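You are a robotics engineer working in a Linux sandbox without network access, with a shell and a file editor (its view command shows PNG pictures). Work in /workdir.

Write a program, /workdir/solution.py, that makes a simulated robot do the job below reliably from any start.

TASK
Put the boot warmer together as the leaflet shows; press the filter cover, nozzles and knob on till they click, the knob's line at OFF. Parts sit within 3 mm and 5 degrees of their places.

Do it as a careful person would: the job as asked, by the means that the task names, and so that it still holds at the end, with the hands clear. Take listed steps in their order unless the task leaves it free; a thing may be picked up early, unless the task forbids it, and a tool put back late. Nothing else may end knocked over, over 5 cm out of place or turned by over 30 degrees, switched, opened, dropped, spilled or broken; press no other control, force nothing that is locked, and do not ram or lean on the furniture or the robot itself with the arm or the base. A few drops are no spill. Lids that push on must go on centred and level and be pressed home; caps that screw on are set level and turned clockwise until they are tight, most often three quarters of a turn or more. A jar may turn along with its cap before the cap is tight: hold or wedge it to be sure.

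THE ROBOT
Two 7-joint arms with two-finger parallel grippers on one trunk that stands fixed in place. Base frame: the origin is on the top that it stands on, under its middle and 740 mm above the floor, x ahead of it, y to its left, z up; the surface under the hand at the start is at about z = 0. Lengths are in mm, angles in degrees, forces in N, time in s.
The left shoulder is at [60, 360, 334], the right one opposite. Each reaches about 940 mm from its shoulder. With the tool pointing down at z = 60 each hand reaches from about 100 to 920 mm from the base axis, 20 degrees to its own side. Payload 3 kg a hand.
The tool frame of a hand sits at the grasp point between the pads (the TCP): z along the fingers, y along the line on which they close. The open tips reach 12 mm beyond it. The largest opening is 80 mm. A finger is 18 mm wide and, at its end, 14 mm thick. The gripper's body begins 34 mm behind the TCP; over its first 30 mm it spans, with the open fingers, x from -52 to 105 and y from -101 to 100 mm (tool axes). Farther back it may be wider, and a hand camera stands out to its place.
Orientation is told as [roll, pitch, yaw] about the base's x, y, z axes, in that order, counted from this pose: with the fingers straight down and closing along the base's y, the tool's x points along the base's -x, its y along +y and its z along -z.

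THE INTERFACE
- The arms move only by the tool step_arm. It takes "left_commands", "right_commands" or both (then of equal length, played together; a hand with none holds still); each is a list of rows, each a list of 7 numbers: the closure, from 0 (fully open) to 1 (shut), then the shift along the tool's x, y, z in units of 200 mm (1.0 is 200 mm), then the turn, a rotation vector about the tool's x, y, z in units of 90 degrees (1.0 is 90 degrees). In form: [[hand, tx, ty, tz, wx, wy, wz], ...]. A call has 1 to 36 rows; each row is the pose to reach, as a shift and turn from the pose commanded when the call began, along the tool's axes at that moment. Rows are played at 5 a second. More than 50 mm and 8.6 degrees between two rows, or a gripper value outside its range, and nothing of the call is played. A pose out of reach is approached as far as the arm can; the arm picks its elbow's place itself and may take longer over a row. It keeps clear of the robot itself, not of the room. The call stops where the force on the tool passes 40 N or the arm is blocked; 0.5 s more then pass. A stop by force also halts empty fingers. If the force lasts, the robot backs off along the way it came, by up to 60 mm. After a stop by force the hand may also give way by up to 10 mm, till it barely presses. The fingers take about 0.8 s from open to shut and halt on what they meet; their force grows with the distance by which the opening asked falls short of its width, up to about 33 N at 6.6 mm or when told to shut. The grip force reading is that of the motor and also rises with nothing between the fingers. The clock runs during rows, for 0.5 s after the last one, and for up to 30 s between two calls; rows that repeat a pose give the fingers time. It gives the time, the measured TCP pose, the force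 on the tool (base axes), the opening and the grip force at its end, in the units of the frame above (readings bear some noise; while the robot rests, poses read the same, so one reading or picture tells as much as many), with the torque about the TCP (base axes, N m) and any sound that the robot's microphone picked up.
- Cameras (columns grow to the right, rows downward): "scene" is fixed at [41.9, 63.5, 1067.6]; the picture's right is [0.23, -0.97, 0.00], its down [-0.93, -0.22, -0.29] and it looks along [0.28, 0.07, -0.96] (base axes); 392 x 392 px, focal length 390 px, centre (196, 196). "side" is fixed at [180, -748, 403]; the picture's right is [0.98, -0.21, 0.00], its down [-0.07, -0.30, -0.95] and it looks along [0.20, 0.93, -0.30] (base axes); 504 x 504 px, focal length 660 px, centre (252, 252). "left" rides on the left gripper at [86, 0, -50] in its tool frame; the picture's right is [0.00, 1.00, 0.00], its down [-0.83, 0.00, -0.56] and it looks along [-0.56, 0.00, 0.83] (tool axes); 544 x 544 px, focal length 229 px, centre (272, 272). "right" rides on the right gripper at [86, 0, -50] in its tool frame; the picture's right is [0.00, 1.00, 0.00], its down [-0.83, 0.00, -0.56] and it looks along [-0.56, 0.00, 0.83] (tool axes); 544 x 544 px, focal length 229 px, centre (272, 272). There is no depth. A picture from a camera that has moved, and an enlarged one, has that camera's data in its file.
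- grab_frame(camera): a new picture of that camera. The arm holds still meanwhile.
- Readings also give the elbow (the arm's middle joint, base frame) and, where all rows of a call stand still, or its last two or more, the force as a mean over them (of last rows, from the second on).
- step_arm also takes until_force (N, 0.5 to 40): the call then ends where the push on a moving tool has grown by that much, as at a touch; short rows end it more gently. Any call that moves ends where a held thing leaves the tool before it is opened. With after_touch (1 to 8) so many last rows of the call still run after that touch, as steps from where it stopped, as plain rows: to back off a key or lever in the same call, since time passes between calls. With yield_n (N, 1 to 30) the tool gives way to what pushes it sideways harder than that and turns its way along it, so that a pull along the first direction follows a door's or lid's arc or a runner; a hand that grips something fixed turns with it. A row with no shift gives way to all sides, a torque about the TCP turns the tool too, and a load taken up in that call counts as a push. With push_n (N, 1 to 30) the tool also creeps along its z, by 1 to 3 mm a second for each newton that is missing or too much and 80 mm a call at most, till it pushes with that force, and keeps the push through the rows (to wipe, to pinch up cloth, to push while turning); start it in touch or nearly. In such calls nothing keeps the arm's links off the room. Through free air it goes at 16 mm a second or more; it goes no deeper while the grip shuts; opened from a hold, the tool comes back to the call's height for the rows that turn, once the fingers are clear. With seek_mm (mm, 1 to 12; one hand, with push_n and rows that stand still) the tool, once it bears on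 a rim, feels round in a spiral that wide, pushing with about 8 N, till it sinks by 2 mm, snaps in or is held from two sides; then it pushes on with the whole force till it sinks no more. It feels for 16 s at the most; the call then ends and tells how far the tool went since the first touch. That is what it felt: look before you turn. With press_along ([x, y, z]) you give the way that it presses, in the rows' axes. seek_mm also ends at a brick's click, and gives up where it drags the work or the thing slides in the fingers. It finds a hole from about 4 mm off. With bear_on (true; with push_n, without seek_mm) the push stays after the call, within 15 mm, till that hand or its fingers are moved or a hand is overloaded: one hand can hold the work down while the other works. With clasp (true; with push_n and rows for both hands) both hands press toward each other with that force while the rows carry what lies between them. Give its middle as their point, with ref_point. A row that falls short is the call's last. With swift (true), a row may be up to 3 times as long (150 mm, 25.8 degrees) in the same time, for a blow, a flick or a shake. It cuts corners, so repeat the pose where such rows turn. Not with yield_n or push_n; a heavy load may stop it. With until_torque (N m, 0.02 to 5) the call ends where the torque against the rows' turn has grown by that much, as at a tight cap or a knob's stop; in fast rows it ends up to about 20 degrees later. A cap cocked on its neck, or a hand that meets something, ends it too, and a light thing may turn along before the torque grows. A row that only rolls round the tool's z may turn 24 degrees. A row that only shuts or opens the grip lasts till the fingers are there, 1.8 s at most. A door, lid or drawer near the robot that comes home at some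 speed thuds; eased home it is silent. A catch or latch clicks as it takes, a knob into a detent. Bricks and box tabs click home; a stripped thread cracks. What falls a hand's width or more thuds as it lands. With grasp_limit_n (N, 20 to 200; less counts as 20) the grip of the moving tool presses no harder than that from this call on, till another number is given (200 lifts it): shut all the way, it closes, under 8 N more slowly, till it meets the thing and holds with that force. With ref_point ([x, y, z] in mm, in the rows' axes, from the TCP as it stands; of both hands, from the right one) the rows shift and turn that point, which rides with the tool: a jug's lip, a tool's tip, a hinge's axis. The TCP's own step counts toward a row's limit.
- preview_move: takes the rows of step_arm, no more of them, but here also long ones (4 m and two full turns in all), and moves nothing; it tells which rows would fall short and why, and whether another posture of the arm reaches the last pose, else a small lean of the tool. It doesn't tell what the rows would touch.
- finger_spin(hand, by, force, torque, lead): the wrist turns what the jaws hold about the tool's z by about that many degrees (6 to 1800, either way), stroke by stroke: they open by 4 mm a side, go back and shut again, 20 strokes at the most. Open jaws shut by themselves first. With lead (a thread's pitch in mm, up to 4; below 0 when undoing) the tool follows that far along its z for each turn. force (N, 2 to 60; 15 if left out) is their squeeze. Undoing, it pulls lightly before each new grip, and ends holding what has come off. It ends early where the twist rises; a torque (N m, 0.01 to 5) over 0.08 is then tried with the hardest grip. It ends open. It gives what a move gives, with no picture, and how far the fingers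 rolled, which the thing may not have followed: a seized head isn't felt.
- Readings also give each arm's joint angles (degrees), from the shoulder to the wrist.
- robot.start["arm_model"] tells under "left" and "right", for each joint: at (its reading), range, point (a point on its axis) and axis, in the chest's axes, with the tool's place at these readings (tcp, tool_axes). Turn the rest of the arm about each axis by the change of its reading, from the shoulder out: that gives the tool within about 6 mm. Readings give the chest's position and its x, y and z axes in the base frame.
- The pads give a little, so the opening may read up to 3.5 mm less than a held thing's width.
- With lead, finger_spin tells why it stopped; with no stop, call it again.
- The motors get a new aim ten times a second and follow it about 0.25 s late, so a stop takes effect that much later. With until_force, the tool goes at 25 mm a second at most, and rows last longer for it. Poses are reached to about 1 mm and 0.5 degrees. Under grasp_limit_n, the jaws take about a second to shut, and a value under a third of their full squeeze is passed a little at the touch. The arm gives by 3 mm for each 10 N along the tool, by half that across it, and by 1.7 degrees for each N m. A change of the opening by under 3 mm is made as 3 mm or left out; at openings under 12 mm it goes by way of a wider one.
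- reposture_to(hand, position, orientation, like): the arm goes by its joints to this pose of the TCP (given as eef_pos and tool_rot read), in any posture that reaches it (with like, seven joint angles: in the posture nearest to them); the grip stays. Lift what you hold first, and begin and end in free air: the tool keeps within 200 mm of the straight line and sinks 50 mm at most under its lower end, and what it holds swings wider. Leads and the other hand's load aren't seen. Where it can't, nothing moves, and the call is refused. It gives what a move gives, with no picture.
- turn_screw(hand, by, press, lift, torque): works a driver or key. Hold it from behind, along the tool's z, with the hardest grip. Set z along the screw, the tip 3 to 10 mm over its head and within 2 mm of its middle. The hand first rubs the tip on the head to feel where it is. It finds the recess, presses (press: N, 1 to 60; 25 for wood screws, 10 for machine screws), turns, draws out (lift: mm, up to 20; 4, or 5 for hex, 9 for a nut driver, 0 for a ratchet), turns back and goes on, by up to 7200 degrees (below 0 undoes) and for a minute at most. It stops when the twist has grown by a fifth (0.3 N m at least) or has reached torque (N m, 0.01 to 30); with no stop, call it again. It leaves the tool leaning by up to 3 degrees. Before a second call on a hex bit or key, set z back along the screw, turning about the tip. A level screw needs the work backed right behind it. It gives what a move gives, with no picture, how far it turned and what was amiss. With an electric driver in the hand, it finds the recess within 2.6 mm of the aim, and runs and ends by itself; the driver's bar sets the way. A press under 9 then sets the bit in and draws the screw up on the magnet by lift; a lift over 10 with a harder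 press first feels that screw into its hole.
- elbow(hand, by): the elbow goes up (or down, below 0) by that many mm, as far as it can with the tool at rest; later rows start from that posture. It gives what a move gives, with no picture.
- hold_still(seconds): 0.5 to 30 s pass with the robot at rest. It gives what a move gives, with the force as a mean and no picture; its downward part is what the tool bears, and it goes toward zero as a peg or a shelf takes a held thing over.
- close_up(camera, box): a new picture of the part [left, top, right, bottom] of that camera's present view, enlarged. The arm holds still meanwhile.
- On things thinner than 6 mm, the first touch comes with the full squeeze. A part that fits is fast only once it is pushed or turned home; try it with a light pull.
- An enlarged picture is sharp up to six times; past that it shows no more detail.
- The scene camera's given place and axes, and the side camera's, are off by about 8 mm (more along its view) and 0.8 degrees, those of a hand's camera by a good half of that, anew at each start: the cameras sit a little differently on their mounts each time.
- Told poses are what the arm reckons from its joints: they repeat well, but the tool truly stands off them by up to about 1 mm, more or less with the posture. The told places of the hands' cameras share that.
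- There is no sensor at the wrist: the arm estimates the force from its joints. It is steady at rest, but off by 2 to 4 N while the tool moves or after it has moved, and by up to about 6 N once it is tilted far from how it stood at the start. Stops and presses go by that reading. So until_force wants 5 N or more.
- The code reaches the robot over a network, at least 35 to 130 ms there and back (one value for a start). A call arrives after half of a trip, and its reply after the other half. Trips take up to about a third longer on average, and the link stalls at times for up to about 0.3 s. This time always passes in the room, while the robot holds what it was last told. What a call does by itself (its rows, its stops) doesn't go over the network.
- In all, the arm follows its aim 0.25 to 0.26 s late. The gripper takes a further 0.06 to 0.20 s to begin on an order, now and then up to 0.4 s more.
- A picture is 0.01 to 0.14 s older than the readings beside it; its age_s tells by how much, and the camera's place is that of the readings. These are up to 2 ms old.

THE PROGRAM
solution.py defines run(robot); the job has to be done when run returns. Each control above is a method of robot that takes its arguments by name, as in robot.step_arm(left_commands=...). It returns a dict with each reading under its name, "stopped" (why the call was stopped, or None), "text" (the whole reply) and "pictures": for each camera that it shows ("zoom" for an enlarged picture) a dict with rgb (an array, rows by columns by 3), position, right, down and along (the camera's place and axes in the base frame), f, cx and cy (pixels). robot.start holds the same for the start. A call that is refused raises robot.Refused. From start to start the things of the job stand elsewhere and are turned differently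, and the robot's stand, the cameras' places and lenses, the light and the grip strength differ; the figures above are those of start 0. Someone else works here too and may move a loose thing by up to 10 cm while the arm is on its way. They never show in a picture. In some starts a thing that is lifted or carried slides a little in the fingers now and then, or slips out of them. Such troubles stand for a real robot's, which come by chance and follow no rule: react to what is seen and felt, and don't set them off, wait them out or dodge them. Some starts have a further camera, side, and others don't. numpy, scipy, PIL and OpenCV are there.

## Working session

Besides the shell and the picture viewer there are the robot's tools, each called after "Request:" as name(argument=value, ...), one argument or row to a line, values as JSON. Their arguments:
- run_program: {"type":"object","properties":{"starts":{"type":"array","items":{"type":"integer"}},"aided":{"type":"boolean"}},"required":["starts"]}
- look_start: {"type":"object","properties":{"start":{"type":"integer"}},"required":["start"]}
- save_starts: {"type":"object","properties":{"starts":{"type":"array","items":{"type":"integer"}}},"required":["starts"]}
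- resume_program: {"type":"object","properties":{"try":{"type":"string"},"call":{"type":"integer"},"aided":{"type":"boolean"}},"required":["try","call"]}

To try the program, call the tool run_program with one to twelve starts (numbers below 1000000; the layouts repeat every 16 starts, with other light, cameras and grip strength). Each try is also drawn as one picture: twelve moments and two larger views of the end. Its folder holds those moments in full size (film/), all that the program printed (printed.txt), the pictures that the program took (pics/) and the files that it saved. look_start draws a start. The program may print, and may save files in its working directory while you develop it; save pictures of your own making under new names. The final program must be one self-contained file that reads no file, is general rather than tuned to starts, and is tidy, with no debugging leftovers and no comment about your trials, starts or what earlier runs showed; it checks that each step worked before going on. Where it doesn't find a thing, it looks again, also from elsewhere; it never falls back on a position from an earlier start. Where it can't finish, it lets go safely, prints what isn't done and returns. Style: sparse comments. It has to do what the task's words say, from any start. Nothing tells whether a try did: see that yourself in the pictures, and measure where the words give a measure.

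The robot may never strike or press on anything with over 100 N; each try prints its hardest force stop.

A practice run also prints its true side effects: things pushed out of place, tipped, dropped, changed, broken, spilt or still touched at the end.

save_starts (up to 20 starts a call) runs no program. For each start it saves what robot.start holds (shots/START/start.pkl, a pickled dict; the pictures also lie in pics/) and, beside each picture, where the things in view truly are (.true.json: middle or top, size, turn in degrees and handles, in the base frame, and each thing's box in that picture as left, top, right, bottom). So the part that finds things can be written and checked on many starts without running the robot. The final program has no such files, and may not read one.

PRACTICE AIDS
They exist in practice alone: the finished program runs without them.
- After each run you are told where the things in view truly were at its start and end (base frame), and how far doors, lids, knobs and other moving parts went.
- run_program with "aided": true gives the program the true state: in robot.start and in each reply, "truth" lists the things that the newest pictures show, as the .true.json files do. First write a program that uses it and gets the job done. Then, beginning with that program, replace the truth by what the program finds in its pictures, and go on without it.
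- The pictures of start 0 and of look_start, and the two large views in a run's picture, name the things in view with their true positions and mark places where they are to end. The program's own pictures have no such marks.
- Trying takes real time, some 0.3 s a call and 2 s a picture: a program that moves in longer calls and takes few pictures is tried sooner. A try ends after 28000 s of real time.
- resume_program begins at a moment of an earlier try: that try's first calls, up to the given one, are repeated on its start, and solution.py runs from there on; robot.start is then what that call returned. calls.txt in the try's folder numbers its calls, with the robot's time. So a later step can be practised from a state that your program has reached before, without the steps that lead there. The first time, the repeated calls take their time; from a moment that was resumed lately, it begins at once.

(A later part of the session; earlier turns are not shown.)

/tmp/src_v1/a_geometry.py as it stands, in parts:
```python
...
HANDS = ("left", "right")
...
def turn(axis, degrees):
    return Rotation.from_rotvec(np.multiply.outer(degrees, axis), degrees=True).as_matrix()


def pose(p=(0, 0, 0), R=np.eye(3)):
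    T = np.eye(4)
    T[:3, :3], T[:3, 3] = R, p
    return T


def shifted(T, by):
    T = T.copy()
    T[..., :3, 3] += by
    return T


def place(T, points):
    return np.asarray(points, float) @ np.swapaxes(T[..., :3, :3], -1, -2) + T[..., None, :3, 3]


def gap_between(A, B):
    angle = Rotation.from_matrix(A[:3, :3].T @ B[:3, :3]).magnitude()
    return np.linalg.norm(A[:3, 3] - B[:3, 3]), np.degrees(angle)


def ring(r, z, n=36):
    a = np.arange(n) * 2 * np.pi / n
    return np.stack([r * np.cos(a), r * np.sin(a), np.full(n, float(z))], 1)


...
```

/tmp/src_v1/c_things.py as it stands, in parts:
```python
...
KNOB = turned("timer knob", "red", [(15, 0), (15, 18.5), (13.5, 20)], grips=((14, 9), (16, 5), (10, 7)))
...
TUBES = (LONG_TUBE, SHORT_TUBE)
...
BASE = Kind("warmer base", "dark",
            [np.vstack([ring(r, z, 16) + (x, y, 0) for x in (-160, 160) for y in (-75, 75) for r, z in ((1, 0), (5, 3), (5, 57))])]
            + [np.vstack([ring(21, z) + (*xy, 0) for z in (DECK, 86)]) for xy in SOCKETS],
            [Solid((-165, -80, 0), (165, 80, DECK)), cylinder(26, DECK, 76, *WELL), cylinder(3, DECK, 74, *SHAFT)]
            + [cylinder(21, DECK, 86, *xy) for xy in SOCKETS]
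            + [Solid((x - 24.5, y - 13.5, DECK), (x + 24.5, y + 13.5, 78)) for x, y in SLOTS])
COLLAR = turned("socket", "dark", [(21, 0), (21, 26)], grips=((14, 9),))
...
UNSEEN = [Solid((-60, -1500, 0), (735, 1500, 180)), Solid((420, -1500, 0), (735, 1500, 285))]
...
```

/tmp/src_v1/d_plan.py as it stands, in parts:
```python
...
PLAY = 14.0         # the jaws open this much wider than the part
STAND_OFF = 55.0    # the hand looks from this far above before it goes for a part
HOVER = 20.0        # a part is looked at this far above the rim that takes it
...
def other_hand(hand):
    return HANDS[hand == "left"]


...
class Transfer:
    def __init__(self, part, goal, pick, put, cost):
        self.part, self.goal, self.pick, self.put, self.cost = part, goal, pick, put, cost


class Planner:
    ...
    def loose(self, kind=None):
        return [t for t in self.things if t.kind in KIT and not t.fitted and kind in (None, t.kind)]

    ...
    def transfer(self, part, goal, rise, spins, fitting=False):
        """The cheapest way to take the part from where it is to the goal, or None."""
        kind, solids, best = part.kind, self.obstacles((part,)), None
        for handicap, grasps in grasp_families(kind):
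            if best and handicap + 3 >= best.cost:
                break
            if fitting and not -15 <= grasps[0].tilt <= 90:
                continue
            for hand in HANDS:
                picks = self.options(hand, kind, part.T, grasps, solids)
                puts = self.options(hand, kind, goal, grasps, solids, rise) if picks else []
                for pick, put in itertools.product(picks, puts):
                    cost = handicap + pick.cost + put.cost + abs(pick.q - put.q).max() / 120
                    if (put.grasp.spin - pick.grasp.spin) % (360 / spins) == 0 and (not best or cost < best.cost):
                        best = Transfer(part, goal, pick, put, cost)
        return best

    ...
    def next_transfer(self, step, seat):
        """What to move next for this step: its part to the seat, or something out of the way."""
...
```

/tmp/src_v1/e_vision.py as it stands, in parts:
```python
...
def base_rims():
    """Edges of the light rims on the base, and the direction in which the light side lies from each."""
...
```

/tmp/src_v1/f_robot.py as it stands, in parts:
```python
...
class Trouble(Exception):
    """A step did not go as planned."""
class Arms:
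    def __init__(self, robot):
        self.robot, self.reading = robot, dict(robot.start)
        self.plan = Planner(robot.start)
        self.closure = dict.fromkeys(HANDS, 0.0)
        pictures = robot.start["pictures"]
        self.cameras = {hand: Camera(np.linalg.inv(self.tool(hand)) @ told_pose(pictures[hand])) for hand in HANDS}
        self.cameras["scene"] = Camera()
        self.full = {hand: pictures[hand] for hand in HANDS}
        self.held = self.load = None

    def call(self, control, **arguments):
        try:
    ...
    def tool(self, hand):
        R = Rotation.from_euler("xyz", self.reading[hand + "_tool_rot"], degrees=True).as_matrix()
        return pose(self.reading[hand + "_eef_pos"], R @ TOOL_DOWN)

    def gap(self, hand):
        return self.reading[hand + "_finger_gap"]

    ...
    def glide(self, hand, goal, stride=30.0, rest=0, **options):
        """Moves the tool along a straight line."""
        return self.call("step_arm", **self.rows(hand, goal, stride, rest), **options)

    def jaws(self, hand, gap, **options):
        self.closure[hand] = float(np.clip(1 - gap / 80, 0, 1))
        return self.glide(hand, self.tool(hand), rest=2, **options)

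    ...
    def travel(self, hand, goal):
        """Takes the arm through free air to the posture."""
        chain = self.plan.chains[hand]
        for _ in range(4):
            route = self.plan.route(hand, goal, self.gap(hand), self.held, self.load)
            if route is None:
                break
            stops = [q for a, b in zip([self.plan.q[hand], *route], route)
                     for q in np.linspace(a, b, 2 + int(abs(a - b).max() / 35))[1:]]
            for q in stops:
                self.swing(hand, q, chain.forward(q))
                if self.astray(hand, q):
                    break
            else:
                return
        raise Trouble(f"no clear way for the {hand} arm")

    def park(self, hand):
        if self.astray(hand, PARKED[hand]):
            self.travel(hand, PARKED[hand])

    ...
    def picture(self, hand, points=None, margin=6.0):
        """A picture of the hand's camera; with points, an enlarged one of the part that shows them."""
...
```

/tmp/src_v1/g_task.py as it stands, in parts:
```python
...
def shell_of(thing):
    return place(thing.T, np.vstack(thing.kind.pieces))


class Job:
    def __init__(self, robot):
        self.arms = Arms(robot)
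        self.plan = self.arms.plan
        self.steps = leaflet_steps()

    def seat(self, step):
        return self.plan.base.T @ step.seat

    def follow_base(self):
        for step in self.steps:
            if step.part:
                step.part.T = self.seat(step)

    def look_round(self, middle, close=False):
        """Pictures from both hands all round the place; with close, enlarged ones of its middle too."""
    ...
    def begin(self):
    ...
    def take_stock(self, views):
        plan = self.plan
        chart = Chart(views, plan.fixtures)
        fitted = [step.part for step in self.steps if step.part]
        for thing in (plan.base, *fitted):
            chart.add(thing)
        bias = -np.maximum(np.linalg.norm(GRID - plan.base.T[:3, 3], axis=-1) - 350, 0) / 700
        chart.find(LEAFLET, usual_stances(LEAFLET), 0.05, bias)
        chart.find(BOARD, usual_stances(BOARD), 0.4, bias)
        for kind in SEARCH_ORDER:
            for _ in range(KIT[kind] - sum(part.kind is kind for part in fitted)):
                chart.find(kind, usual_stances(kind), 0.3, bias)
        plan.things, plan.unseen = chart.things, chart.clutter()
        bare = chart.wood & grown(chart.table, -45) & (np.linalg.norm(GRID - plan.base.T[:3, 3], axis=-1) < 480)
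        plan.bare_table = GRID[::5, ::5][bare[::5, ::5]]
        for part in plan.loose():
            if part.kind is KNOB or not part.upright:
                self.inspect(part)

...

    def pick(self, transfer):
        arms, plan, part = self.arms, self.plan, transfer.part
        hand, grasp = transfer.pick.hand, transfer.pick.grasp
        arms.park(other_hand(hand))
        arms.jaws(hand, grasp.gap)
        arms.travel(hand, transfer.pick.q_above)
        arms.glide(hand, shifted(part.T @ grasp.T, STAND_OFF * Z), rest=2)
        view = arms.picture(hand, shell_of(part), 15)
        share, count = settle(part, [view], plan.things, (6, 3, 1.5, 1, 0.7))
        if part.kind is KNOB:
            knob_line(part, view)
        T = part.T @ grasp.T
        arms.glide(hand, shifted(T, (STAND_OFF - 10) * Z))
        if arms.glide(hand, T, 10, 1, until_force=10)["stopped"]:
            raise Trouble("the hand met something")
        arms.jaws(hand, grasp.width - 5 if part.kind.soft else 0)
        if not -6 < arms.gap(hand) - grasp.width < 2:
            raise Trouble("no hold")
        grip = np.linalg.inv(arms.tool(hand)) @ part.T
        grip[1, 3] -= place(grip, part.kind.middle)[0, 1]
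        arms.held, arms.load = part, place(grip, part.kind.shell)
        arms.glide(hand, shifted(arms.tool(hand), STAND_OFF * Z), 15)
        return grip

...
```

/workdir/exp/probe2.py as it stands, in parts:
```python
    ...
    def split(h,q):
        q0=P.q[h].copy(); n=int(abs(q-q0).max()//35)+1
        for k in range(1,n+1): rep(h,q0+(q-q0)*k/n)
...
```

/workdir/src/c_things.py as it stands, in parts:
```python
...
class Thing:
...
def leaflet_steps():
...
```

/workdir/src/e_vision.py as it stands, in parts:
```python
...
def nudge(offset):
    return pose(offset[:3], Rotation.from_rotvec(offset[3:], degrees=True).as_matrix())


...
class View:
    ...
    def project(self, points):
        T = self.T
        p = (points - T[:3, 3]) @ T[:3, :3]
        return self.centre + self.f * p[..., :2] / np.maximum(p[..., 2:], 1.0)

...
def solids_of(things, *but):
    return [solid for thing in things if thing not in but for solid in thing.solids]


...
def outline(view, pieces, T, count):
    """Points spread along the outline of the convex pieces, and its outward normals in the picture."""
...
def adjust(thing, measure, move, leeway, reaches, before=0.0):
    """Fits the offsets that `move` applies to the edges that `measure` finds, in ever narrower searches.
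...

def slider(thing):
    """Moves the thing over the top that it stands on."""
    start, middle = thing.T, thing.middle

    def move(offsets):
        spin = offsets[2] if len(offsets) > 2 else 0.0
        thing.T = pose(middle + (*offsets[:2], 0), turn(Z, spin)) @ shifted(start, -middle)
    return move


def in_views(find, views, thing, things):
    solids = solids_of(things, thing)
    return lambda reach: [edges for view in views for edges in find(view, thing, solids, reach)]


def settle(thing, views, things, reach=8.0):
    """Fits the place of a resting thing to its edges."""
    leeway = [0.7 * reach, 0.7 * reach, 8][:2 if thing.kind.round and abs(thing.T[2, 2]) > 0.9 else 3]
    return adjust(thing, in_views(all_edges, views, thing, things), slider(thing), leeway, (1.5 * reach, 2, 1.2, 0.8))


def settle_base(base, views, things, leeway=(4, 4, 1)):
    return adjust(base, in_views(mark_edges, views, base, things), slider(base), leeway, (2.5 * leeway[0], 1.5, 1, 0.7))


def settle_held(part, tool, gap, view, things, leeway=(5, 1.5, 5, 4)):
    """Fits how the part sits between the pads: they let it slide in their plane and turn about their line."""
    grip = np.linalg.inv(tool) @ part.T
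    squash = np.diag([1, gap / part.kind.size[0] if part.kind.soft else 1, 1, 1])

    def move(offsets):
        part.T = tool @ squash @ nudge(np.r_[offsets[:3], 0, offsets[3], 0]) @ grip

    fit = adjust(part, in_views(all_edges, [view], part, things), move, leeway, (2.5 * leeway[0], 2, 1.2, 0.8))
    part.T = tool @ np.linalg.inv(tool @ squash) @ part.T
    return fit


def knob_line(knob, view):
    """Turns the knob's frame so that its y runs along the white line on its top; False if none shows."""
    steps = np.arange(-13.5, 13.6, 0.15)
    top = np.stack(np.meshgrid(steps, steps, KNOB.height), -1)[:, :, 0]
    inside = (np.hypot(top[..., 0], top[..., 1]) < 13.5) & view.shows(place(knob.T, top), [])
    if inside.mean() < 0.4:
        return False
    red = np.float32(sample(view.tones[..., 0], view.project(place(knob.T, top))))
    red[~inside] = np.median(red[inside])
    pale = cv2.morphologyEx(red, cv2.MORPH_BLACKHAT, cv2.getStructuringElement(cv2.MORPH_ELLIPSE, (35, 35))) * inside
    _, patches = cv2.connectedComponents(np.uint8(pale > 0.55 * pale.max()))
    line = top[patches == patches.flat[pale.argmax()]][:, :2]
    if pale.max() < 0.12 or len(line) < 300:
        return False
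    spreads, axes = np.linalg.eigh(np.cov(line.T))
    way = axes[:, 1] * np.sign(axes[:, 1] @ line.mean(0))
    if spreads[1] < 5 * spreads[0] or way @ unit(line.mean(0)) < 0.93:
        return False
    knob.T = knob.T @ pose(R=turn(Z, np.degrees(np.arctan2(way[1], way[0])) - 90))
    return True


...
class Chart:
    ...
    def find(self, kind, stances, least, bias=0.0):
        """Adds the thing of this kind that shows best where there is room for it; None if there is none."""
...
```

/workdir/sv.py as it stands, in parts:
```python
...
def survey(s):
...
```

```bash
cd /workdir; python3 - <<'E'
s=open('src/e_vision.py').read()
a=s.index('def slider('); b=s.index('def knob_line(')
s=s[:a]+'''def slider(thing):
    """Moves the thing by offsets in x, y, its turn about z, and z."""
    start, middle = thing.T, thing.middle

    def move(offsets):
        x, y, spin, z = np.r_[offsets, 0, 0][:4]
        thing.T = pose(middle + (x, y, z), turn(Z, spin)) @ shifted(start, -middle)
    return move


def in_views(find, views, thing, things):
    solids = solids_of(things, thing)
    return lambda reach: [edges for view in views for edges in find(view, thing, solids, reach)]


def settle(thing, views, things, reach=8.0):
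    """Fits the place of a resting thing to its edges."""
    leeway = [0.7 * reach, 0.7 * reach, 8][:2 if thing.kind.round and abs(thing.T[2, 2]) > 0.9 else 3]
    return adjust(thing, in_views(all_edges, views, thing, things), slider(thing), leeway, (1.5 * reach, 2, 1.2, 0.8))


def settle_base(base, views, things, leeway=(5, 5, 1.5)):
    return adjust(base, in_views(mark_edges, views, base, things), slider(base), leeway, (2.5 * leeway[0], 1.5, 1, 0.7))


def settle_held(part, tool, gap, views, things, leeway=(5, 1.5, 5, 5)):
    """Fits how the part sits between the pads: they let it slide in their plane and turn about their line."""
    grip = np.linalg.inv(tool) @ part.T
    squash = np.diag([1, gap / part.kind.size[0] if part.kind.soft else 1, 1, 1])

    def move(offsets):
        part.T = tool @ squash @ nudge(np.r_[offsets[:3], 0, offsets[3], 0]) @ grip

    fit = adjust(part, in_views(all_edges, views, part, things), move, leeway, (2.5 * leeway[0], 2, 1.2, 0.8))
    part.T = tool @ np.linalg.inv(tool @ squash) @ part.T
    return fit


'''+s[b:]
open('src/e_vision.py','w').write(s)

s=open('src/f_robot.py').read()
s=s.replace('''        self.held = self.load = None

''','''        self.held = self.holder = self.grip = None      # the part in a hand, that hand, and its pose in the tool's frame
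        self.sounds = ""

''',1)
s=s.replace('''        for hand in HANDS:
            self.plan.q[hand] = np.array(self.reading[hand + "_joint angles"], float)
        return reply
''','''        self.sounds += str(reply.get("heard") or "")
        for hand in HANDS:
            self.plan.q[hand] = np.array(self.reading[hand + "_joint angles"], float)
        if self.held:
            self.held.T = self.tool(self.holder) @ self.grip
        return reply

    def hold(self, hand, part):
        """Notes that the part, as it now stands, goes with the hand."""
        self.held, self.holder, self.grip = part, hand, np.linalg.inv(self.tool(hand)) @ part.T
''')
s=s.replace('''        for _ in range(4):
            route = self.plan.route(hand, goal, self.gap(hand), self.held, self.load)''','''        load = place(self.grip, self.held.kind.shell) if self.held else None
        for _ in range(4):
            route = self.plan.route(hand, goal, self.gap(hand), self.held, load)''')
s=s.replace('''    def jaws(self''','''    def go(self, hand, goal, stride=30.0, rest=2, **options):
        """A glide that has to arrive."""
        reply = self.glide(hand, goal, stride, rest, **options)
        distance, angle = gap_between(self.tool(hand), goal)
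        if reply["stopped"] or distance > 4 or angle > 3:
            raise Trouble(f"the {hand} hand did not arrive: {reply['stopped'] or 'it fell short'}")

    def jaws(self''')
open('src/f_robot.py','w').write(s)

s=open('src/g_task.py').read()
a=s.index('    def pick(self'); 
s=s[:a]+'''    def survey(self):
        """Finds everything anew."""
        arms, plan = self.arms, self.plan
        for hand in HANDS:
            arms.park(hand)
        plan.unseen = plan.unseen + UNSEEN
        views, zooms = self.look_round(plan.base.T[:3, 3], True)
        if settle_base(plan.base, zooms, self.fitted())[0] < 0.35:
            raise Trouble("the base has moved")
        self.follow_base()
        self.take_stock(views)

    def fitted(self):
        return [step.part for step in self.steps if step.part]

    def grasp(self, part, option):
        """Comes down on the part and shuts the jaws on it."""
        arms, plan, hand, grasp = self.arms, self.plan, option.hand, option.grasp
        arms.park(other_hand(hand))
        arms.jaws(hand, grasp.gap)
        arms.travel(hand, option.q_above)
        arms.go(hand, shifted(part.T @ grasp.T, STAND_OFF * Z))
        if part.kind is COLLAR:
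            seat = np.linalg.inv(plan.base.T) @ part.T
            self.find_base(hand)
            part.T = plan.base.T @ seat
        else:
            view, before = arms.picture(hand, shell_of(part), 20), part.T
            if settle(part, [view], plan.things)[0] < 0.4:
                part.T = before
                raise Trouble(f"the {part.kind.name} is not where it was")
            if part.kind is KNOB:
                knob_line(part, view)
        T = part.T @ grasp.T
        arms.go(hand, shifted(T, (STAND_OFF - 10) * Z), rest=0)
        self.way_out = hand, STAND_OFF
        arms.go(hand, T, 10, 1, until_force=10)
        arms.jaws(hand, grasp.width - 6 if part.kind.soft else 0)
        if not -4 < arms.gap(hand) - grasp.width + 5 * part.kind.soft < 2:
            raise Trouble(f"no hold on the {part.kind.name}")
        T = arms.tool(hand)
        part.T = shifted(part.T, -T[:3, 1] * (T[:3, 1] @ (part.middle - T[:3, 3])))
        arms.hold(hand, part)

    def holds(self):
        arms = self.arms
        if arms.held and arms.gap(arms.holder) < arms.held.kind.size.min() - 8:
            arms.held = None
        return arms.held is not None

    def check_hold(self, views=None, things=(), **leeway):
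        """Makes sure that the part is still in the hand, and measures how it sits there."""
        arms, part, hand = self.arms, self.arms.held, self.arms.holder
        if not self.holds():
            raise Trouble(f"the {part.kind.name} has slipped out of the hand")
        views = views or [arms.picture(hand, shell_of(part), 40)]
        if settle_held(part, arms.tool(hand), arms.gap(hand), views, things, **leeway)[0] < 0.35:
            raise Trouble(f"the {part.kind.name} can't be made out in the hand")
        if part.kind is KNOB:
            knob_line(part, views[0])
        arms.hold(hand, part)

    def let_go(self, hand, gap, rise):
        self.arms.held = None
        self.arms.jaws(hand, gap)
        self.arms.glide(hand, shifted(self.arms.tool(hand), rise * Z), 15)
        self.way_out = None

    def find_base(self, hand):
        plan, before = self.plan, self.plan.base.T
        share, count = settle_base(plan.base, [self.arms.picture(hand)], plan.things)
        if share < 0.3 or count < 20:
            plan.base.T = before
            raise Trouble("the base is not where it was")
        self.follow_base()

    def carry_to(self, T, rise, **options):
        self.arms.go(self.arms.holder, shifted(T @ np.linalg.inv(self.arms.grip), rise * Z), **options)

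    def line_up(self, step, spin):
        """Brings the held part just over its seat; returns the seat as the hand's camera sees it."""
        arms, plan, hand, part = self.arms, self.plan, self.arms.holder, self.arms.held
        self.carry_to(self.seat(step) @ spin, step.depth + HOVER)
        self.check_hold()
        self.find_base(hand)
        self.carry_to(self.seat(step) @ spin, step.depth + 9)
        mouth = place(self.seat(step), ring(32, step.depth))
        views = [arms.picture(hand, np.vstack([mouth, shell_of(part)])), arms.picture(hand)]
        self.check_hold(views[:1], leeway=(2, 1.5, 2, 1.5))
        seen = Thing(BASE, plan.base.T)
        settle_base(seen, views, [t for t in plan.things if t is not plan.base], (1.5, 1.5, 0.3, 1.5))
        seat = seen.T @ step.seat @ spin
        self.carry_to(seat, step.depth + 4)
        if np.linalg.norm((part.T - seat)[:2, 3]) > 0.5:
            self.carry_to(seat, step.depth + 2)
        return seat

    def push_home(self, step, seat):
        """Lowers the held part on to its seat and presses it; tells whether it got there."""
        arms, hand, part = self.arms, self.arms.holder, self.arms.held
        down = (-Z @ arms.tool(hand)[:3, :3]).tolist()
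        arms.sounds = ""
        arms.glide(hand, shifted(seat @ np.linalg.inv(arms.grip), -3 * Z), 3, until_force=8)
        if self.holds() and part.T[2, 3] - seat[2, 3] > max(step.depth - 4, 8):
            arms.glide(hand, arms.tool(hand), rest=8, push_n=10, seek_mm=3, press_along=down)
        if self.holds() and step.clicks * -9 + 2 < part.T[2, 3] - seat[2, 3] < max(step.depth - 4, 8):
            arms.glide(hand, arms.tool(hand), rest=8, push_n=29 if step.clicks else 15, press_along=down)
        self.check_hold(things=self.plan.things)
        miss = (part.T - seat)[:3, 3]
        return "snap" in arms.sounds if step.clicks else abs(miss[2]) < 2.5 + 2 * part.kind.soft

    def fit(self, step, transfer):
        arms, part, hand = self.arms, transfer.part, transfer.pick.hand
        for _ in range(3):
            seat = self.line_up(step, transfer.spin)
            self.way_out = hand, step.depth + HOVER
            if self.push_home(step, seat):
                self.let_go(hand, transfer.put.grasp.gap, step.depth + HOVER)
                step.part, part.fitted = part, True
                return self.follow_base()
            arms.glide(hand, shifted(arms.tool(hand), (seat[2, 3] + step.depth + HOVER - part.T[2, 3]) * Z), 10)
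            self.way_out = None
        raise Trouble(f"the {part.kind.name} does not go home")

    def put_down(self, goal, option):
        arms, part, hand = self.arms, self.arms.held, option.hand
        self.check_hold()
        self.carry_to(goal, 10, stride=15)
        self.way_out = hand, STAND_OFF
        arms.glide(hand, shifted(goal @ np.linalg.inv(arms.grip), -5 * Z), 3, until_force=6)
        part.T = shifted(goal, (part.T - goal)[:3, 3] * (1, 1, 0))
        self.let_go(hand, option.grasp.gap, STAND_OFF)

    def slide(self, transfer):
        arms, plan, collar, hand = self.arms, self.plan, transfer.part, transfer.pick.hand
        before = collar.T
        arms.glide(hand, shifted(arms.tool(hand), (transfer.goal - before)[:3, 3] * (1, 1, 0)), 4, 2, until_force=25)
        plan.base.T = shifted(plan.base.T, (collar.T - before)[:3, 3] * (1, 1, 0))
        self.follow_base()
        self.let_go(hand, transfer.pick.grasp.gap, STAND_OFF)
        self.find_base(hand)

    def advance(self, step):
        """Makes one move toward the step: of its part, or of something in the way."""
        arms, seat = self.arms, self.seat(step)
        transfer = self.plan.next_transfer(step, seat) if self.plan.loose(step.kind) else None
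        if not transfer:
            raise Trouble(f"no {step.kind.name} can be found and reached")
        part, hand = transfer.part, transfer.pick.hand
        self.grasp(part, transfer.pick)
        if part.kind is COLLAR:
            return self.slide(transfer)
        self.origin = part.T, transfer.pick
        arms.go(hand, shifted(arms.tool(hand), STAND_OFF * Z), 15)
        self.way_out = None
        self.check_hold()
        arms.travel(hand, transfer.put.q_above)
        if transfer.goal is seat:
            self.fit(step, transfer)
        else:
            self.put_down(transfer.goal @ transfer.spin, transfer.put)

    def free_hands(self):
        """Backs out of whatever the hand was at, and puts what it holds back where it was taken."""
        arms = self.arms
        if self.way_out:
            (hand, rise), self.way_out = self.way_out, None
            if not self.holds() and arms.reading[hand + "_gripper_force"] > 1:
                arms.jaws(hand, arms.gap(hand) + PLAY)
            arms.glide(hand, shifted(arms.tool(hand), rise * Z), 15)
        if self.holds():
            arms.travel(arms.holder, self.origin[1].q_above)
            self.put_down(*self.origin)

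    def run(self):
        self.begin()
        troubles, unsure = 0, False
        while troubles < 8 and (step := next((s for s in self.steps if not s.part), None)):
            try:
                if unsure:
                    self.free_hands()
                    self.survey()
                    unsure = False
                self.advance(step)
            except Trouble as trouble:
                troubles, unsure = troubles + 1, True
                print(f"{trouble}; looking again")
        self.free_hands()
        for hand in HANDS:
            self.arms.park(hand)
        for step in self.steps:
            if not step.part:
                print(f"not done: the {step.kind.name} is not fitted")


def run(robot):
    try:
        Job(robot).run()
    except Trouble as trouble:
        print(trouble)
'''
s=s.replace('''        self.steps = leaflet_steps()
''','''        self.steps = leaflet_steps()
        self.way_out = None     # the hand that is down among the things, and how far it has to rise
        self.origin = None      # where the part in the hand was taken, and how
''')
s=s.replace("        fitted = [step.part for step in self.steps if step.part]\n        for thing","        fitted = self.fitted()\n        for thing")
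open('src/g_task.py','w').write(s)
s=open('src/d_plan.py').read()
s=s.replace('''goal, pick, put, cost

''','''goal, pick, put, cost
        self.spin = pose(R=turn(Z, put.grasp.spin - pick.grasp.spin)) if put else None

''',1)
open('src/d_plan.py','w').write(s)
E
cat > exp/debug.py <<'E'


# ---- development logging
import time as _time, pickle as _pickle
np.set_printoptions(precision=1, suppress=True, linewidth=260)
_LOG = open('debug.txt', 'w', buffering=1)
def _say(*a): print(*a, file=_LOG)
_N = [0]; _ARMS = []
_call = Arms.call
def _logged(self, control, **k):
    if not _ARMS: _ARMS.append(self)
    _N[0] += 1
    try: r = _call(self, control, **k)
    except Trouble as e: _say(f'#{_N[0]}', e); raise
    h = k.get('hand') or ('left' if 'left_commands' in k else 'right')
    opts = {a: b for a, b in k.items() if not a.endswith('commands') and a not in ('position', 'orientation', 'like', 'hand', 'box', 'press_along')}
    if control == 'step_arm' or r.get('stopped') or r.get('heard'):
        _say(f"  #{_N[0]} t{r['clock']} {control[:4]} {h[0]}", opts or '', self.tool(h)[:3, 3], 'F', np.array(r[h + '_ft_force']), 'gap', self.gap(h), r[h + '_gripper_force'],
             'touch' if 'as much as was asked' in str(r.get('stopped')) else ('STOP ' + str(r['stopped'])[:110]) if r.get('stopped') else '', ('HEARD ' + str(r['heard'])) if r.get('heard') else '', r.get(f'the {h} tool went since the first touch', ''))
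    return r
Arms.call = _logged
def _overlay(view, things, name):
    im = np.ascontiguousarray(np.clip(255 * (view.rgb / 255) ** 0.75, 0, 255).astype(np.uint8))
    for th in things:
        pts = base_rims()[1] if th.kind is BASE else outline(view, th.kind.pieces, th.T, 70)[0]
        for u in view.project(place(th.T, pts)):
            if abs(u).max() < 3000: cv2.circle(im, tuple(((u - .5) * 16).astype(int).tolist()), 14, (255, 255, 0), -1, cv2.LINE_AA, 4)
    cv2.imwrite(f'v{_N[0]:03d}_{name}.jpg', im[..., ::-1])
def _plain(x):
    if isinstance(x, View): return dict(view=cv2.imencode('.jpg', np.uint8(x.rgb), [1, 97, cv2.IMWRITE_JPEG_SAMPLING_FACTOR, 0x111111])[1], told=x.told, f=x.f, centre=x.centre, error=x.camera.error, wood=x.camera.wood, hand=[_plain(s) for s in x.hand], arms=x.arms)
    if isinstance(x, Solid): return dict(solid=(x.low, x.high, x.round, x.T))
    if isinstance(x, Thing): return dict(thing=x.kind.name, T=x.T, fitted=x.fitted)
    if isinstance(x, (list, tuple)): return [_plain(y) for y in x]
    return x
def _wrap_fit(name):
    f = globals()[name]
    def g(thing, *a, **k):
        views = [x for x in a if isinstance(x, View)] or next(x for x in a if isinstance(x, list))
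        if len(views) > 2: return f(thing, *a, **k)
        rec = (name, _plain(thing), [_plain([y for y in x if y is not thing] if isinstance(x, list) else x) for x in a], k)
        T0 = thing.T; r = f(thing, *a, **k)
        rv = Rotation.from_matrix(thing.T[:3, :3] @ T0[:3, :3].T).as_rotvec(degrees=True)
        _say(f'    @{_N[0]} {name} {thing.kind.name} ->', thing.T[:3, 3], 'by', thing.T[:3, 3] - T0[:3, 3], rv, np.round(np.array(r, float), 2).tolist() if r is not None else '')
        _overlay(views[0], [thing], name)
        _pickle.dump(rec, open(f'v{_N[0]:03d}_{name}.pkl', 'wb'))
        return r
    globals()[name] = g
for _n in ('settle', 'settle_base', 'settle_held', 'knob_line', 'ring_end_down'): _wrap_fit(_n)
_next = Planner.next_transfer
def _next_logged(self, step, seat, *a, **k):
    _pickle.dump((_plain(self.things), _plain(self.unseen), self.bare_table, self.q, self.home, self.shunned, step.kind.name, seat), open(f'p{_N[0]:03d}.pkl', 'wb'))
    t0 = _time.process_time(); t = _next(self, step, seat, *a, **k)
    _say(f'== #{_N[0]}', step.kind.name, *((t.part.kind.name, t.part.middle, 'FIT' if t.goal is seat else f'ASIDE {t.goal[:3, 3]}', t.pick.hand, 'tilt', t.pick.grasp.tilt, 'z', round(t.pick.grasp.T[2, 3]), 'cost', round(t.cost)) if t else ['NONE']), round(_time.process_time() - t0), 's')
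    return t
Planner.next_transfer = _next_logged
_stock = Job.take_stock
def _stock_logged(self, views, *a, **k):
    _pickle.dump((_plain(views), _plain([self.plan.base] + self.fitted())), open(f'stock{_N[0]:03d}.pkl', 'wb'))
    r = _stock(self, views, *a, **k)
    _say(f'STOCK #{_N[0]}', ' '.join(f"{t.kind.name[:4] if t.kind in TUBES else t.kind.name.split()[-1][:4]}{'' if t.upright else '~'}({','.join(map(str, t.middle.round().astype(int)))}){getattr(t, 'score', 0):.1f}" for t in self.plan.things if not t.fitted))
    return r
Job.take_stock = _stock_logged
_init = Trouble.__init__
def _trouble(self, *a): _say(f'TROUBLE #{_N[0]}', *a); _init(self, *a)
Trouble.__init__ = _trouble
E
./build.sh exp/debug.py; df -h /workdir | tail -1; du -sh runs
```

```text
/dev/vda        252G  2.5G   79G   4% /
782M	runs
```

Request:
run_program(
  starts=[0,1,2,3,4,5,6,7],
)

```text
start 0: the program ran to its end; ended at 1075 s after 825 calls; force stops 0; side effects: none; picture: runs/028_start0/film.png
truly, at the start (base frame, mm): warmer base middle [362.0, 135.0, 43.0], turned -88.0 degrees; long tube middle [215.0, 473.0, 80.0], turned -73.0 degrees; long tube middle [380.0, 480.0, 80.0], turned -34.0 degrees; short tube middle [467.0, 420.0, 50.0], turned -5.0 degrees; short tube middle [485.0, 74.0, 50.0], turned 74.0 degrees; charcoal cartridge middle [233.0, 304.0, 21.0], turned 122.0 degrees; charcoal cartridge middle [275.0, 390.0, 21.0], turned -83.0 degrees; air filter middle [169.0, 231.0, 12.0], turned 66.0 degrees; nozzle middle [355.0, -102.0, 21.0], turned 13.0 degrees; nozzle middle [339.0, -199.0, 21.0], turned 8.0 degrees; nozzle middle [429.0, -97.0, 21.0], turned -107.0 degrees; nozzle middle [460.0, -220.0, 21.0], turned 50.0 degrees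; filter cover middle [188.0, 94.0, 14.0], turned 146.0 degrees; timer knob middle [282.0, -69.0, 10.0], turned -32.0 degrees; leaflet middle [617.0, 115.0, 133.0], turned -90.0 degrees; peg board middle [378.0, 380.0, 18.0], turned -90.0 degrees
truly, at the end (base frame, mm): warmer base middle [362.0, 135.0, 43.0], turned -88.0 degrees; long tube middle [402.0, 180.0, 142.0], turned -132.0 degrees; long tube middle [399.0, 270.0, 142.0], turned -78.0 degrees; short tube middle [407.0, 1.0, 112.0], turned -42.0 degrees; short tube middle [404.0, 91.0, 112.0], turned 166.0 degrees; charcoal cartridge middle [323.0, 61.0, 83.0], turned 92.0 degrees; charcoal cartridge middle [319.0, 205.0, 83.0], turned -88.0 degrees; air filter middle [321.0, 134.0, 74.0], turned 25.0 degrees; nozzle middle [355.0, -102.0, 21.0], turned 13.0 degrees; nozzle middle [339.0, -199.0, 21.0], turned 8.0 degrees; nozzle middle [429.0, -97.0, 21.0], turned -107.0 degrees; nozzle middle [456.0, -219.0, 21.0], turned 49.0 degrees; filter cover middle [321.0, 134.0, 76.0], turned 163.0 degrees; timer knob middle [324.0, 2.0, 73.0], turned -89.0 degrees
the base is not where it was; looking again
the base is not where it was; looking again
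the base is not where it was; looking again
the base is not where it was; looking again
the base is not where it was; looking again
the nozzle does not go home; looking again
the base is not where it was; looking again
the base has moved; looking again
not done: the nozzle is not fitted
not done: the nozzle is not fitted
not done: the nozzle is not fitted
not done: the nozzle is not fitted

start 1: the program ran to its end; ended at 607 s after 463 calls; force stops 0; side effects: none; picture: runs/028_start1/film.png
truly, at the start (base frame, mm): warmer base middle [359.0, 115.0, 43.0], turned -90.0 degrees; long tube middle [272.0, 324.0, 80.0], turned -13.0 degrees; long tube middle [481.0, 304.0, 80.0], turned 168.0 degrees; short tube middle [379.0, 412.0, 66.0], turned -72.0 degrees; short tube middle [205.0, 487.0, 50.0], turned -143.0 degrees; charcoal cartridge middle [198.0, 390.0, 21.0], turned 131.0 degrees; charcoal cartridge middle [183.0, 137.0, 21.0], turned 87.0 degrees; air filter middle [118.0, -72.0, 12.0], turned 73.0 degrees; nozzle middle [325.0, -111.0, 21.0], turned -95.0 degrees; nozzle middle [376.0, -192.0, 21.0], turned 12.0 degrees; nozzle middle [455.0, -124.0, 21.0], turned 165.0 degrees; nozzle middle [489.0, -208.0, 21.0], turned -115.0 degrees; filter cover middle [225.0, -58.0, 14.0], turned -85.0 degrees; timer knob middle [247.0, -145.0, 10.0], turned -57.0 degrees; peg board middle [377.0, 387.0, 18.0], turned -88.0 degrees; leaflet middle [624.0, 110.0, 133.0], turned -90.0 degrees
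truly, at the end (base frame, mm): warmer base middle [359.0, 115.0, 43.0], turned -90.0 degrees; long tube middle [272.0, 324.0, 80.0], turned -13.0 degrees; long tube middle [481.0, 304.0, 80.0], turned 168.0 degrees; short tube middle [379.0, 412.0, 66.0], turned -72.0 degrees; short tube middle [205.0, 487.0, 50.0], turned -143.0 degrees; charcoal cartridge middle [198.0, 390.0, 21.0], turned 131.0 degrees; charcoal cartridge middle [318.0, 186.0, 83.0], turned 90.0 degrees; air filter middle [318.0, 115.0, 74.0], turned 147.0 degrees; nozzle middle [325.0, -111.0, 21.0], turned -95.0 degrees; nozzle middle [376.0, -192.0, 21.0], turned 12.0 degrees; nozzle middle [455.0, -124.0, 21.0], turned 165.0 degrees; nozzle middle [489.0, -208.0, 21.0], turned -115.0 degrees; filter cover middle [318.0, 115.0, 76.0], turned 5.0 degrees; timer knob middle [247.0, -145.0, 10.0], turned -57.0 degrees
no charcoal cartridge can be found and reached; looking again
no charcoal cartridge can be found and reached; looking again
no charcoal cartridge can be found and reached; looking again
no charcoal cartridge can be found and reached; looking again
no charcoal cartridge can be found and reached; looking again
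no charcoal cartridge can be found and reached; looking again
no charcoal cartridge can be found and reached; looking again
no charcoal cartridge can be found and reached; looking again
not done: the charcoal cartridge is not fitted
not done: the timer knob is not fitted
not done: the long tube is not fitted
not done: the long tube is not fitted
not done: the short tube is not fitted
not done: the short tube is not fitted
not done: the nozzle is not fitted
not done: the nozzle is not fitted
not done: the nozzle is not fitted
not done: the nozzle is not fitted

start 2: the program ran to its end; ended at 645 s after 493 calls; force stops 0; side effects: none; picture: runs/028_start2/film.png
truly, at the start (base frame, mm): warmer base middle [360.0, 215.0, 43.0], turned -90.0 degrees; long tube middle [478.0, 468.0, 80.0], turned -31.0 degrees; long tube middle [277.0, 420.0, 80.0], turned -14.0 degrees; short tube middle [479.0, 279.0, 50.0], turned -77.0 degrees; short tube middle [184.0, 357.0, 50.0], turned 84.0 degrees; charcoal cartridge middle [208.0, 452.0, 21.0], turned 48.0 degrees; charcoal cartridge middle [547.0, 499.0, 21.0], turned -6.0 degrees; air filter middle [88.0, 101.0, 12.0], turned -6.0 degrees; nozzle middle [293.0, -6.0, 21.0], turned -153.0 degrees; nozzle middle [339.0, -107.0, 21.0], turned -94.0 degrees; nozzle middle [475.0, -31.0, 21.0], turned 148.0 degrees; nozzle middle [504.0, -130.0, 21.0], turned -45.0 degrees; filter cover middle [164.0, 224.0, 14.0], turned -177.0 degrees; timer knob middle [242.0, -81.0, 10.0], turned 125.0 degrees; leaflet middle [624.0, 208.0, 133.0], turned -90.0 degrees; peg board middle [378.0, 480.0, 18.0], turned -90.0 degrees
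truly, at the end (base frame, mm): warmer base middle [360.0, 215.0, 43.0], turned -90.0 degrees; long tube middle [478.0, 468.0, 80.0], turned -31.0 degrees; long tube middle [277.0, 420.0, 80.0], turned -14.0 degrees; short tube middle [479.0, 279.0, 50.0], turned -77.0 degrees; short tube middle [184.0, 357.0, 50.0], turned 84.0 degrees; charcoal cartridge middle [208.0, 452.0, 21.0], turned 48.0 degrees; charcoal cartridge middle [547.0, 499.0, 21.0], turned -6.0 degrees; air filter middle [90.0, 97.0, 12.0], turned -11.0 degrees; nozzle middle [293.0, -6.0, 21.0], turned -153.0 degrees; nozzle middle [339.0, -107.0, 21.0], turned -94.0 degrees; nozzle middle [475.0, -31.0, 21.0], turned 148.0 degrees; nozzle middle [504.0, -130.0, 21.0], turned -45.0 degrees; filter cover middle [164.0, 224.0, 14.0], turned -177.0 degrees; timer knob middle [242.0, -81.0, 10.0], turned 125.0 degrees; small gear middle [273.0, -223.0, 10.0], turned -90.0 degrees; small gear middle [358.0, -223.0, 10.0], turned -79.0 degrees
no hold on the air filter; looking again
no hold on the air filter; looking again
no hold on the air filter; looking again
no hold on the air filter; looking again
no hold on the air filter; looking again
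no hold on the air filter; looking again
no hold on the air filter; looking again
the air filter can't be made out in the hand; looking again
the air filter can't be made out in the hand

start 3: the program ran to its end; ended at 437 s after 386 calls; force stops 0; side effects: none; picture: runs/028_start3/film.png
truly, at the start (base frame, mm): warmer base middle [328.0, 132.0, 43.0], turned -91.0 degrees; long tube middle [181.0, 377.0, 80.0], turned 56.0 degrees; long tube middle [254.0, 335.0, 80.0], turned -124.0 degrees; short tube middle [342.0, 489.0, 50.0], turned 127.0 degrees; short tube middle [132.0, 211.0, 50.0], turned 145.0 degrees; charcoal cartridge middle [164.0, 452.0, 21.0], turned 43.0 degrees; charcoal cartridge middle [456.0, 255.0, 21.0], turned -136.0 degrees; air filter middle [157.0, 114.0, 12.0], turned -87.0 degrees; nozzle middle [363.0, -141.0, 21.0], turned -65.0 degrees; nozzle middle [217.0, -211.0, 21.0], turned -65.0 degrees; nozzle middle [476.0, -140.0, 21.0], turned 162.0 degrees; nozzle middle [375.0, -246.0, 21.0], turned -169.0 degrees; filter cover middle [164.0, -28.0, 14.0], turned 155.0 degrees; timer knob middle [290.0, -90.0, 10.0], turned 82.0 degrees; peg board middle [378.0, 380.0, 18.0], turned -90.0 degrees; leaflet middle [617.0, 115.0, 133.0], turned -90.0 degrees
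truly, at the end (base frame, mm): warmer base middle [298.0, 133.0, 43.0], turned -90.0 degrees; long tube middle [181.0, 377.0, 80.0], turned 56.0 degrees; long tube middle [254.0, 335.0, 80.0], turned -124.0 degrees; short tube middle [342.0, 489.0, 50.0], turned 127.0 degrees; short tube middle [132.0, 211.0, 50.0], turned 145.0 degrees; charcoal cartridge middle [164.0, 452.0, 21.0], turned 43.0 degrees; charcoal cartridge middle [456.0, 255.0, 21.0], turned -136.0 degrees; air filter middle [157.0, 114.0, 12.0], turned -87.0 degrees; nozzle middle [363.0, -141.0, 21.0], turned -65.0 degrees; nozzle middle [217.0, -211.0, 21.0], turned -65.0 degrees; nozzle middle [476.0, -140.0, 21.0], turned 162.0 degrees; nozzle middle [375.0, -246.0, 21.0], turned -169.0 degrees; filter cover middle [164.0, -28.0, 14.0], turned 155.0 degrees; timer knob middle [290.0, -90.0, 10.0], turned 82.0 degrees
the right hand did not arrive: stopped in row 6 (right hand): the force on the tool changed by as much as was asked; the commanded pose now lies on the row's line, as far along as the tool got; looking again
the base has moved; looking again
the base has moved; looking again
the base has moved; looking again
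the base has moved; looking again
the base has moved; looking again
the base has moved; looking again
the base has moved; looking again
not done: the air filter is not fitted
not done: the filter cover is not fitted
not done: the charcoal cartridge is not fitted
not done: the charcoal cartridge is not fitted
not done: the timer knob is not fitted
not done: the long tube is not fitted
not done: the long tube is not fitted
not done: the short tube is not fitted
not done: the short tube is not fitted
not done: the nozzle is not fitted
not done: the nozzle is not fitted
not done: the nozzle is not fitted
not done: the nozzle is not fitted

start 4: the program ran to its end; ended at 247 s after 180 calls; force stops 0; side effects: none; picture: runs/028_start4/film.png
truly, at the start (base frame, mm): warmer base middle [371.0, 233.0, 43.0], turned -91.0 degrees; long tube middle [167.0, 440.0, 80.0], turned 10.0 degrees; long tube middle [352.0, 582.0, 80.0], turned 124.0 degrees; short tube middle [244.0, 377.0, 50.0], turned -100.0 degrees; short tube middle [240.0, 439.0, 50.0], turned -67.0 degrees; charcoal cartridge middle [530.0, 552.0, 21.0], turned -110.0 degrees; charcoal cartridge middle [254.0, 516.0, 21.0], turned -158.0 degrees; air filter middle [183.0, 247.0, 12.0], turned 27.0 degrees; nozzle middle [324.0, 0.0, 21.0], turned 81.0 degrees; nozzle middle [297.0, -110.0, 21.0], turned 78.0 degrees; nozzle middle [407.0, 5.0, 21.0], turned 36.0 degrees; nozzle middle [496.0, -109.0, 21.0], turned -96.0 degrees; filter cover middle [167.0, 159.0, 14.0], turned 17.0 degrees; timer knob middle [150.0, 65.0, 10.0], turned 161.0 degrees; leaflet middle [584.0, 273.0, 133.0], turned -87.0 degrees
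truly, at the end (base frame, mm): warmer base middle [371.0, 233.0, 43.0], turned -91.0 degrees; long tube middle [167.0, 440.0, 80.0], turned 10.0 degrees; long tube middle [352.0, 582.0, 80.0], turned 124.0 degrees; short tube middle [244.0, 377.0, 50.0], turned -100.0 degrees; short tube middle [240.0, 439.0, 50.0], turned -67.0 degrees; charcoal cartridge middle [530.0, 552.0, 21.0], turned -110.0 degrees; charcoal cartridge middle [254.0, 516.0, 21.0], turned -158.0 degrees; air filter middle [181.0, -21.0, 12.0], turned -178.0 degrees; nozzle middle [324.0, 0.0, 21.0], turned 81.0 degrees; nozzle middle [297.0, -110.0, 21.0], turned 78.0 degrees; nozzle middle [407.0, 5.0, 21.0], turned 36.0 degrees; nozzle middle [496.0, -109.0, 21.0], turned -96.0 degrees; filter cover middle [167.0, 159.0, 14.0], turned 17.0 degrees; timer knob middle [150.0, 65.0, 10.0], turned 161.0 degrees; small gear middle [273.0, -223.0, 10.0], turned -90.0 degrees; small gear middle [358.0, -223.0, 10.0], turned -79.0 degrees
the air filter is not where it was; looking again
the air filter can't be made out in the hand; looking again
the air filter can't be made out in the hand; looking again
the air filter can't be made out in the hand; looking again
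the air filter can't be made out in the hand; looking again
the air filter can't be made out in the hand; looking again
the air filter can't be made out in the hand; looking again
the air filter can't be made out in the hand; looking again
the air filter can't be made out in the hand

start 5: the program ran to its end; ended at 931 s after 691 calls; force stops 0; side effects: none; picture: runs/028_start5/film.png
truly, at the start (base frame, mm): warmer base middle [363.0, 231.0, 43.0], turned -92.0 degrees; long tube middle [209.0, 497.0, 80.0], turned 28.0 degrees; long tube middle [178.0, 373.0, 80.0], turned 12.0 degrees; short tube middle [481.0, 566.0, 50.0], turned -176.0 degrees; short tube middle [273.0, 434.0, 50.0], turned 2.0 degrees; charcoal cartridge middle [483.0, 369.0, 21.0], turned 112.0 degrees; charcoal cartridge middle [272.0, 536.0, 21.0], turned 16.0 degrees; air filter middle [186.0, 305.0, 12.0], turned 95.0 degrees; nozzle middle [271.0, 11.0, 21.0], turned 176.0 degrees; nozzle middle [244.0, -97.0, 21.0], turned -112.0 degrees; nozzle middle [370.0, -49.0, 21.0], turned -51.0 degrees; nozzle middle [461.0, -63.0, 21.0], turned 44.0 degrees; filter cover middle [151.0, 157.0, 14.0], turned -126.0 degrees; timer knob middle [218.0, 81.0, 10.0], turned -111.0 degrees; leaflet middle [617.0, -515.0, 133.0], turned -90.0 degrees; peg board middle [378.0, 480.0, 18.0], turned -90.0 degrees
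truly, at the end (base frame, mm): warmer base middle [389.0, 225.0, 43.0], turned -84.0 degrees; long tube middle [415.0, 364.0, 142.0], turned -10.0 degrees; long tube middle [424.0, 274.0, 142.0], turned -41.0 degrees; short tube middle [434.0, 185.0, 112.0], turned 176.0 degrees; short tube middle [444.0, 95.0, 112.0], turned -67.0 degrees; charcoal cartridge middle [340.0, 292.0, 83.0], turned 96.0 degrees; charcoal cartridge middle [355.0, 149.0, 83.0], turned -84.0 degrees; air filter middle [348.0, 221.0, 74.0], turned 93.0 degrees; nozzle middle [424.0, 274.0, 229.0], turned -87.0 degrees; nozzle middle [434.0, 185.0, 169.0], turned -90.0 degrees; nozzle middle [444.0, 95.0, 169.0], turned -47.0 degrees; nozzle middle [415.0, 364.0, 229.0], turned 102.0 degrees; filter cover middle [347.0, 221.0, 76.0], turned -150.0 degrees; timer knob middle [362.0, 89.0, 73.0], turned -85.0 degrees
the long tube does not go home; looking again
the base is not where it was; looking again

start 6: the program ran to its end; ended at 981 s after 765 calls; force stops 0; side effects: none; picture: runs/028_start6/film.png
truly, at the start (base frame, mm): warmer base middle [350.0, 396.0, 43.0], turned -88.0 degrees; long tube middle [485.0, 451.0, 80.0], turned -66.0 degrees; long tube middle [199.0, 416.0, 80.0], turned -144.0 degrees; short tube middle [441.0, 763.0, 50.0], turned 175.0 degrees; short tube middle [407.0, 647.0, 50.0], turned 13.0 degrees; charcoal cartridge middle [212.0, 700.0, 21.0], turned 80.0 degrees; charcoal cartridge middle [197.0, 592.0, 21.0], turned 24.0 degrees; air filter middle [103.0, 577.0, 12.0], turned -1.0 degrees; nozzle middle [226.0, 182.0, 21.0], turned -117.0 degrees; nozzle middle [339.0, 53.0, 21.0], turned 51.0 degrees; nozzle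 middle [376.0, 175.0, 21.0], turned -95.0 degrees; nozzle middle [536.0, 108.0, 21.0], turned 42.0 degrees; filter cover middle [125.0, 220.0, 14.0], turned 85.0 degrees; timer knob middle [207.0, 83.0, 10.0], turned 178.0 degrees; large gear middle [408.0, -97.0, 23.0], turned -76.0 degrees; small gear middle [358.0, -23.0, 10.0], turned -79.0 degrees
truly, at the end (base frame, mm): warmer base middle [350.0, 396.0, 43.0], turned -88.0 degrees; long tube middle [386.0, 532.0, 142.0], turned -64.0 degrees; long tube middle [389.0, 442.0, 142.0], turned -172.0 degrees; short tube middle [393.0, 353.0, 112.0], turned 87.0 degrees; short tube middle [396.0, 263.0, 112.0], turned -75.0 degrees; charcoal cartridge middle [306.0, 466.0, 83.0], turned 92.0 degrees; charcoal cartridge middle [311.0, 322.0, 83.0], turned -88.0 degrees; air filter middle [309.0, 394.0, 74.0], turned -104.0 degrees; nozzle middle [226.0, 182.0, 21.0], turned -117.0 degrees; nozzle middle [339.0, 53.0, 21.0], turned 51.0 degrees; nozzle middle [376.0, 175.0, 21.0], turned -95.0 degrees; nozzle middle [550.0, 116.0, 21.0], turned 41.0 degrees; filter cover middle [309.0, 395.0, 76.0], turned 73.0 degrees; timer knob middle [314.0, 263.0, 73.0], turned -85.0 degrees
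the base is not where it was; looking again
the base has moved; looking again
the base is not where it was; looking again
the base has moved; looking again
the base is not where it was; looking again
the base has moved; looking again
the base is not where it was; looking again
the base has moved; looking again
not done: the nozzle is not fitted
not done: the nozzle is not fitted
not done: the nozzle is not fitted
not done: the nozzle is not fitted

start 7: the program ran to its end; ended at 466 s after 393 calls; force stops 0; side effects: none; picture: runs/028_start7/film.png
truly, at the start (base frame, mm): warmer base middle [359.0, 115.0, 43.0], turned -90.0 degrees; long tube middle [325.0, 379.0, 32.0], turned -93.0 degrees; long tube middle [481.0, 47.0, 80.0], turned 112.0 degrees; short tube middle [155.0, 254.0, 50.0], turned 163.0 degrees; short tube middle [503.0, 448.0, 50.0], turned 48.0 degrees; charcoal cartridge middle [251.0, 422.0, 21.0], turned 68.0 degrees; charcoal cartridge middle [481.0, 205.0, 21.0], turned 110.0 degrees; air filter middle [206.0, 148.0, 12.0], turned -108.0 degrees; nozzle middle [278.0, -92.0, 21.0], turned -99.0 degrees; nozzle middle [152.0, -147.0, 21.0], turned -163.0 degrees; nozzle middle [466.0, -98.0, 21.0], turned -20.0 degrees; nozzle middle [352.0, -188.0, 21.0], turned -170.0 degrees; filter cover middle [144.0, 12.0, 14.0], turned -115.0 degrees; timer knob middle [68.0, 57.0, 10.0], turned 73.0 degrees; leaflet middle [621.0, 125.0, 133.0], turned -90.0 degrees; peg board middle [378.0, 380.0, 18.0], turned -90.0 degrees
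truly, at the end (base frame, mm): warmer base middle [379.0, 138.0, 43.0], turned -90.0 degrees; long tube middle [325.0, 379.0, 32.0], turned -93.0 degrees; long tube middle [481.0, 47.0, 80.0], turned 112.0 degrees; short tube middle [155.0, 254.0, 50.0], turned 163.0 degrees; short tube middle [503.0, 448.0, 50.0], turned 48.0 degrees; charcoal cartridge middle [251.0, 422.0, 21.0], turned 68.0 degrees; charcoal cartridge middle [481.0, 205.0, 21.0], turned 110.0 degrees; air filter middle [207.0, 148.0, 12.0], turned -112.0 degrees; nozzle middle [278.0, -92.0, 21.0], turned -99.0 degrees; nozzle middle [152.0, -147.0, 21.0], turned -163.0 degrees; nozzle middle [466.0, -98.0, 21.0], turned -20.0 degrees; nozzle middle [352.0, -188.0, 21.0], turned -170.0 degrees; filter cover middle [144.0, 12.0, 14.0], turned -115.0 degrees; timer knob middle [68.0, 57.0, 10.0], turned 73.0 degrees
the base is not where it was; looking again
the base has moved; looking again
the base has moved; looking again
the base has moved; looking again
the base has moved; looking again
the base has moved; looking again
the base has moved; looking again
the base has moved; looking again
not done: the air filter is not fitted
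not done: the filter cover is not fitted
not done: the charcoal cartridge is not fitted
not done: the charcoal cartridge is not fitted
not done: the timer knob is not fitted
not done: the long tube is not fitted
not done: the long tube is not fitted
not done: the short tube is not fitted
not done: the short tube is not fitted
not done: the nozzle is not fitted
not done: the nozzle is not fitted
not done: the nozzle is not fitted
not done: the nozzle is not fitted
```

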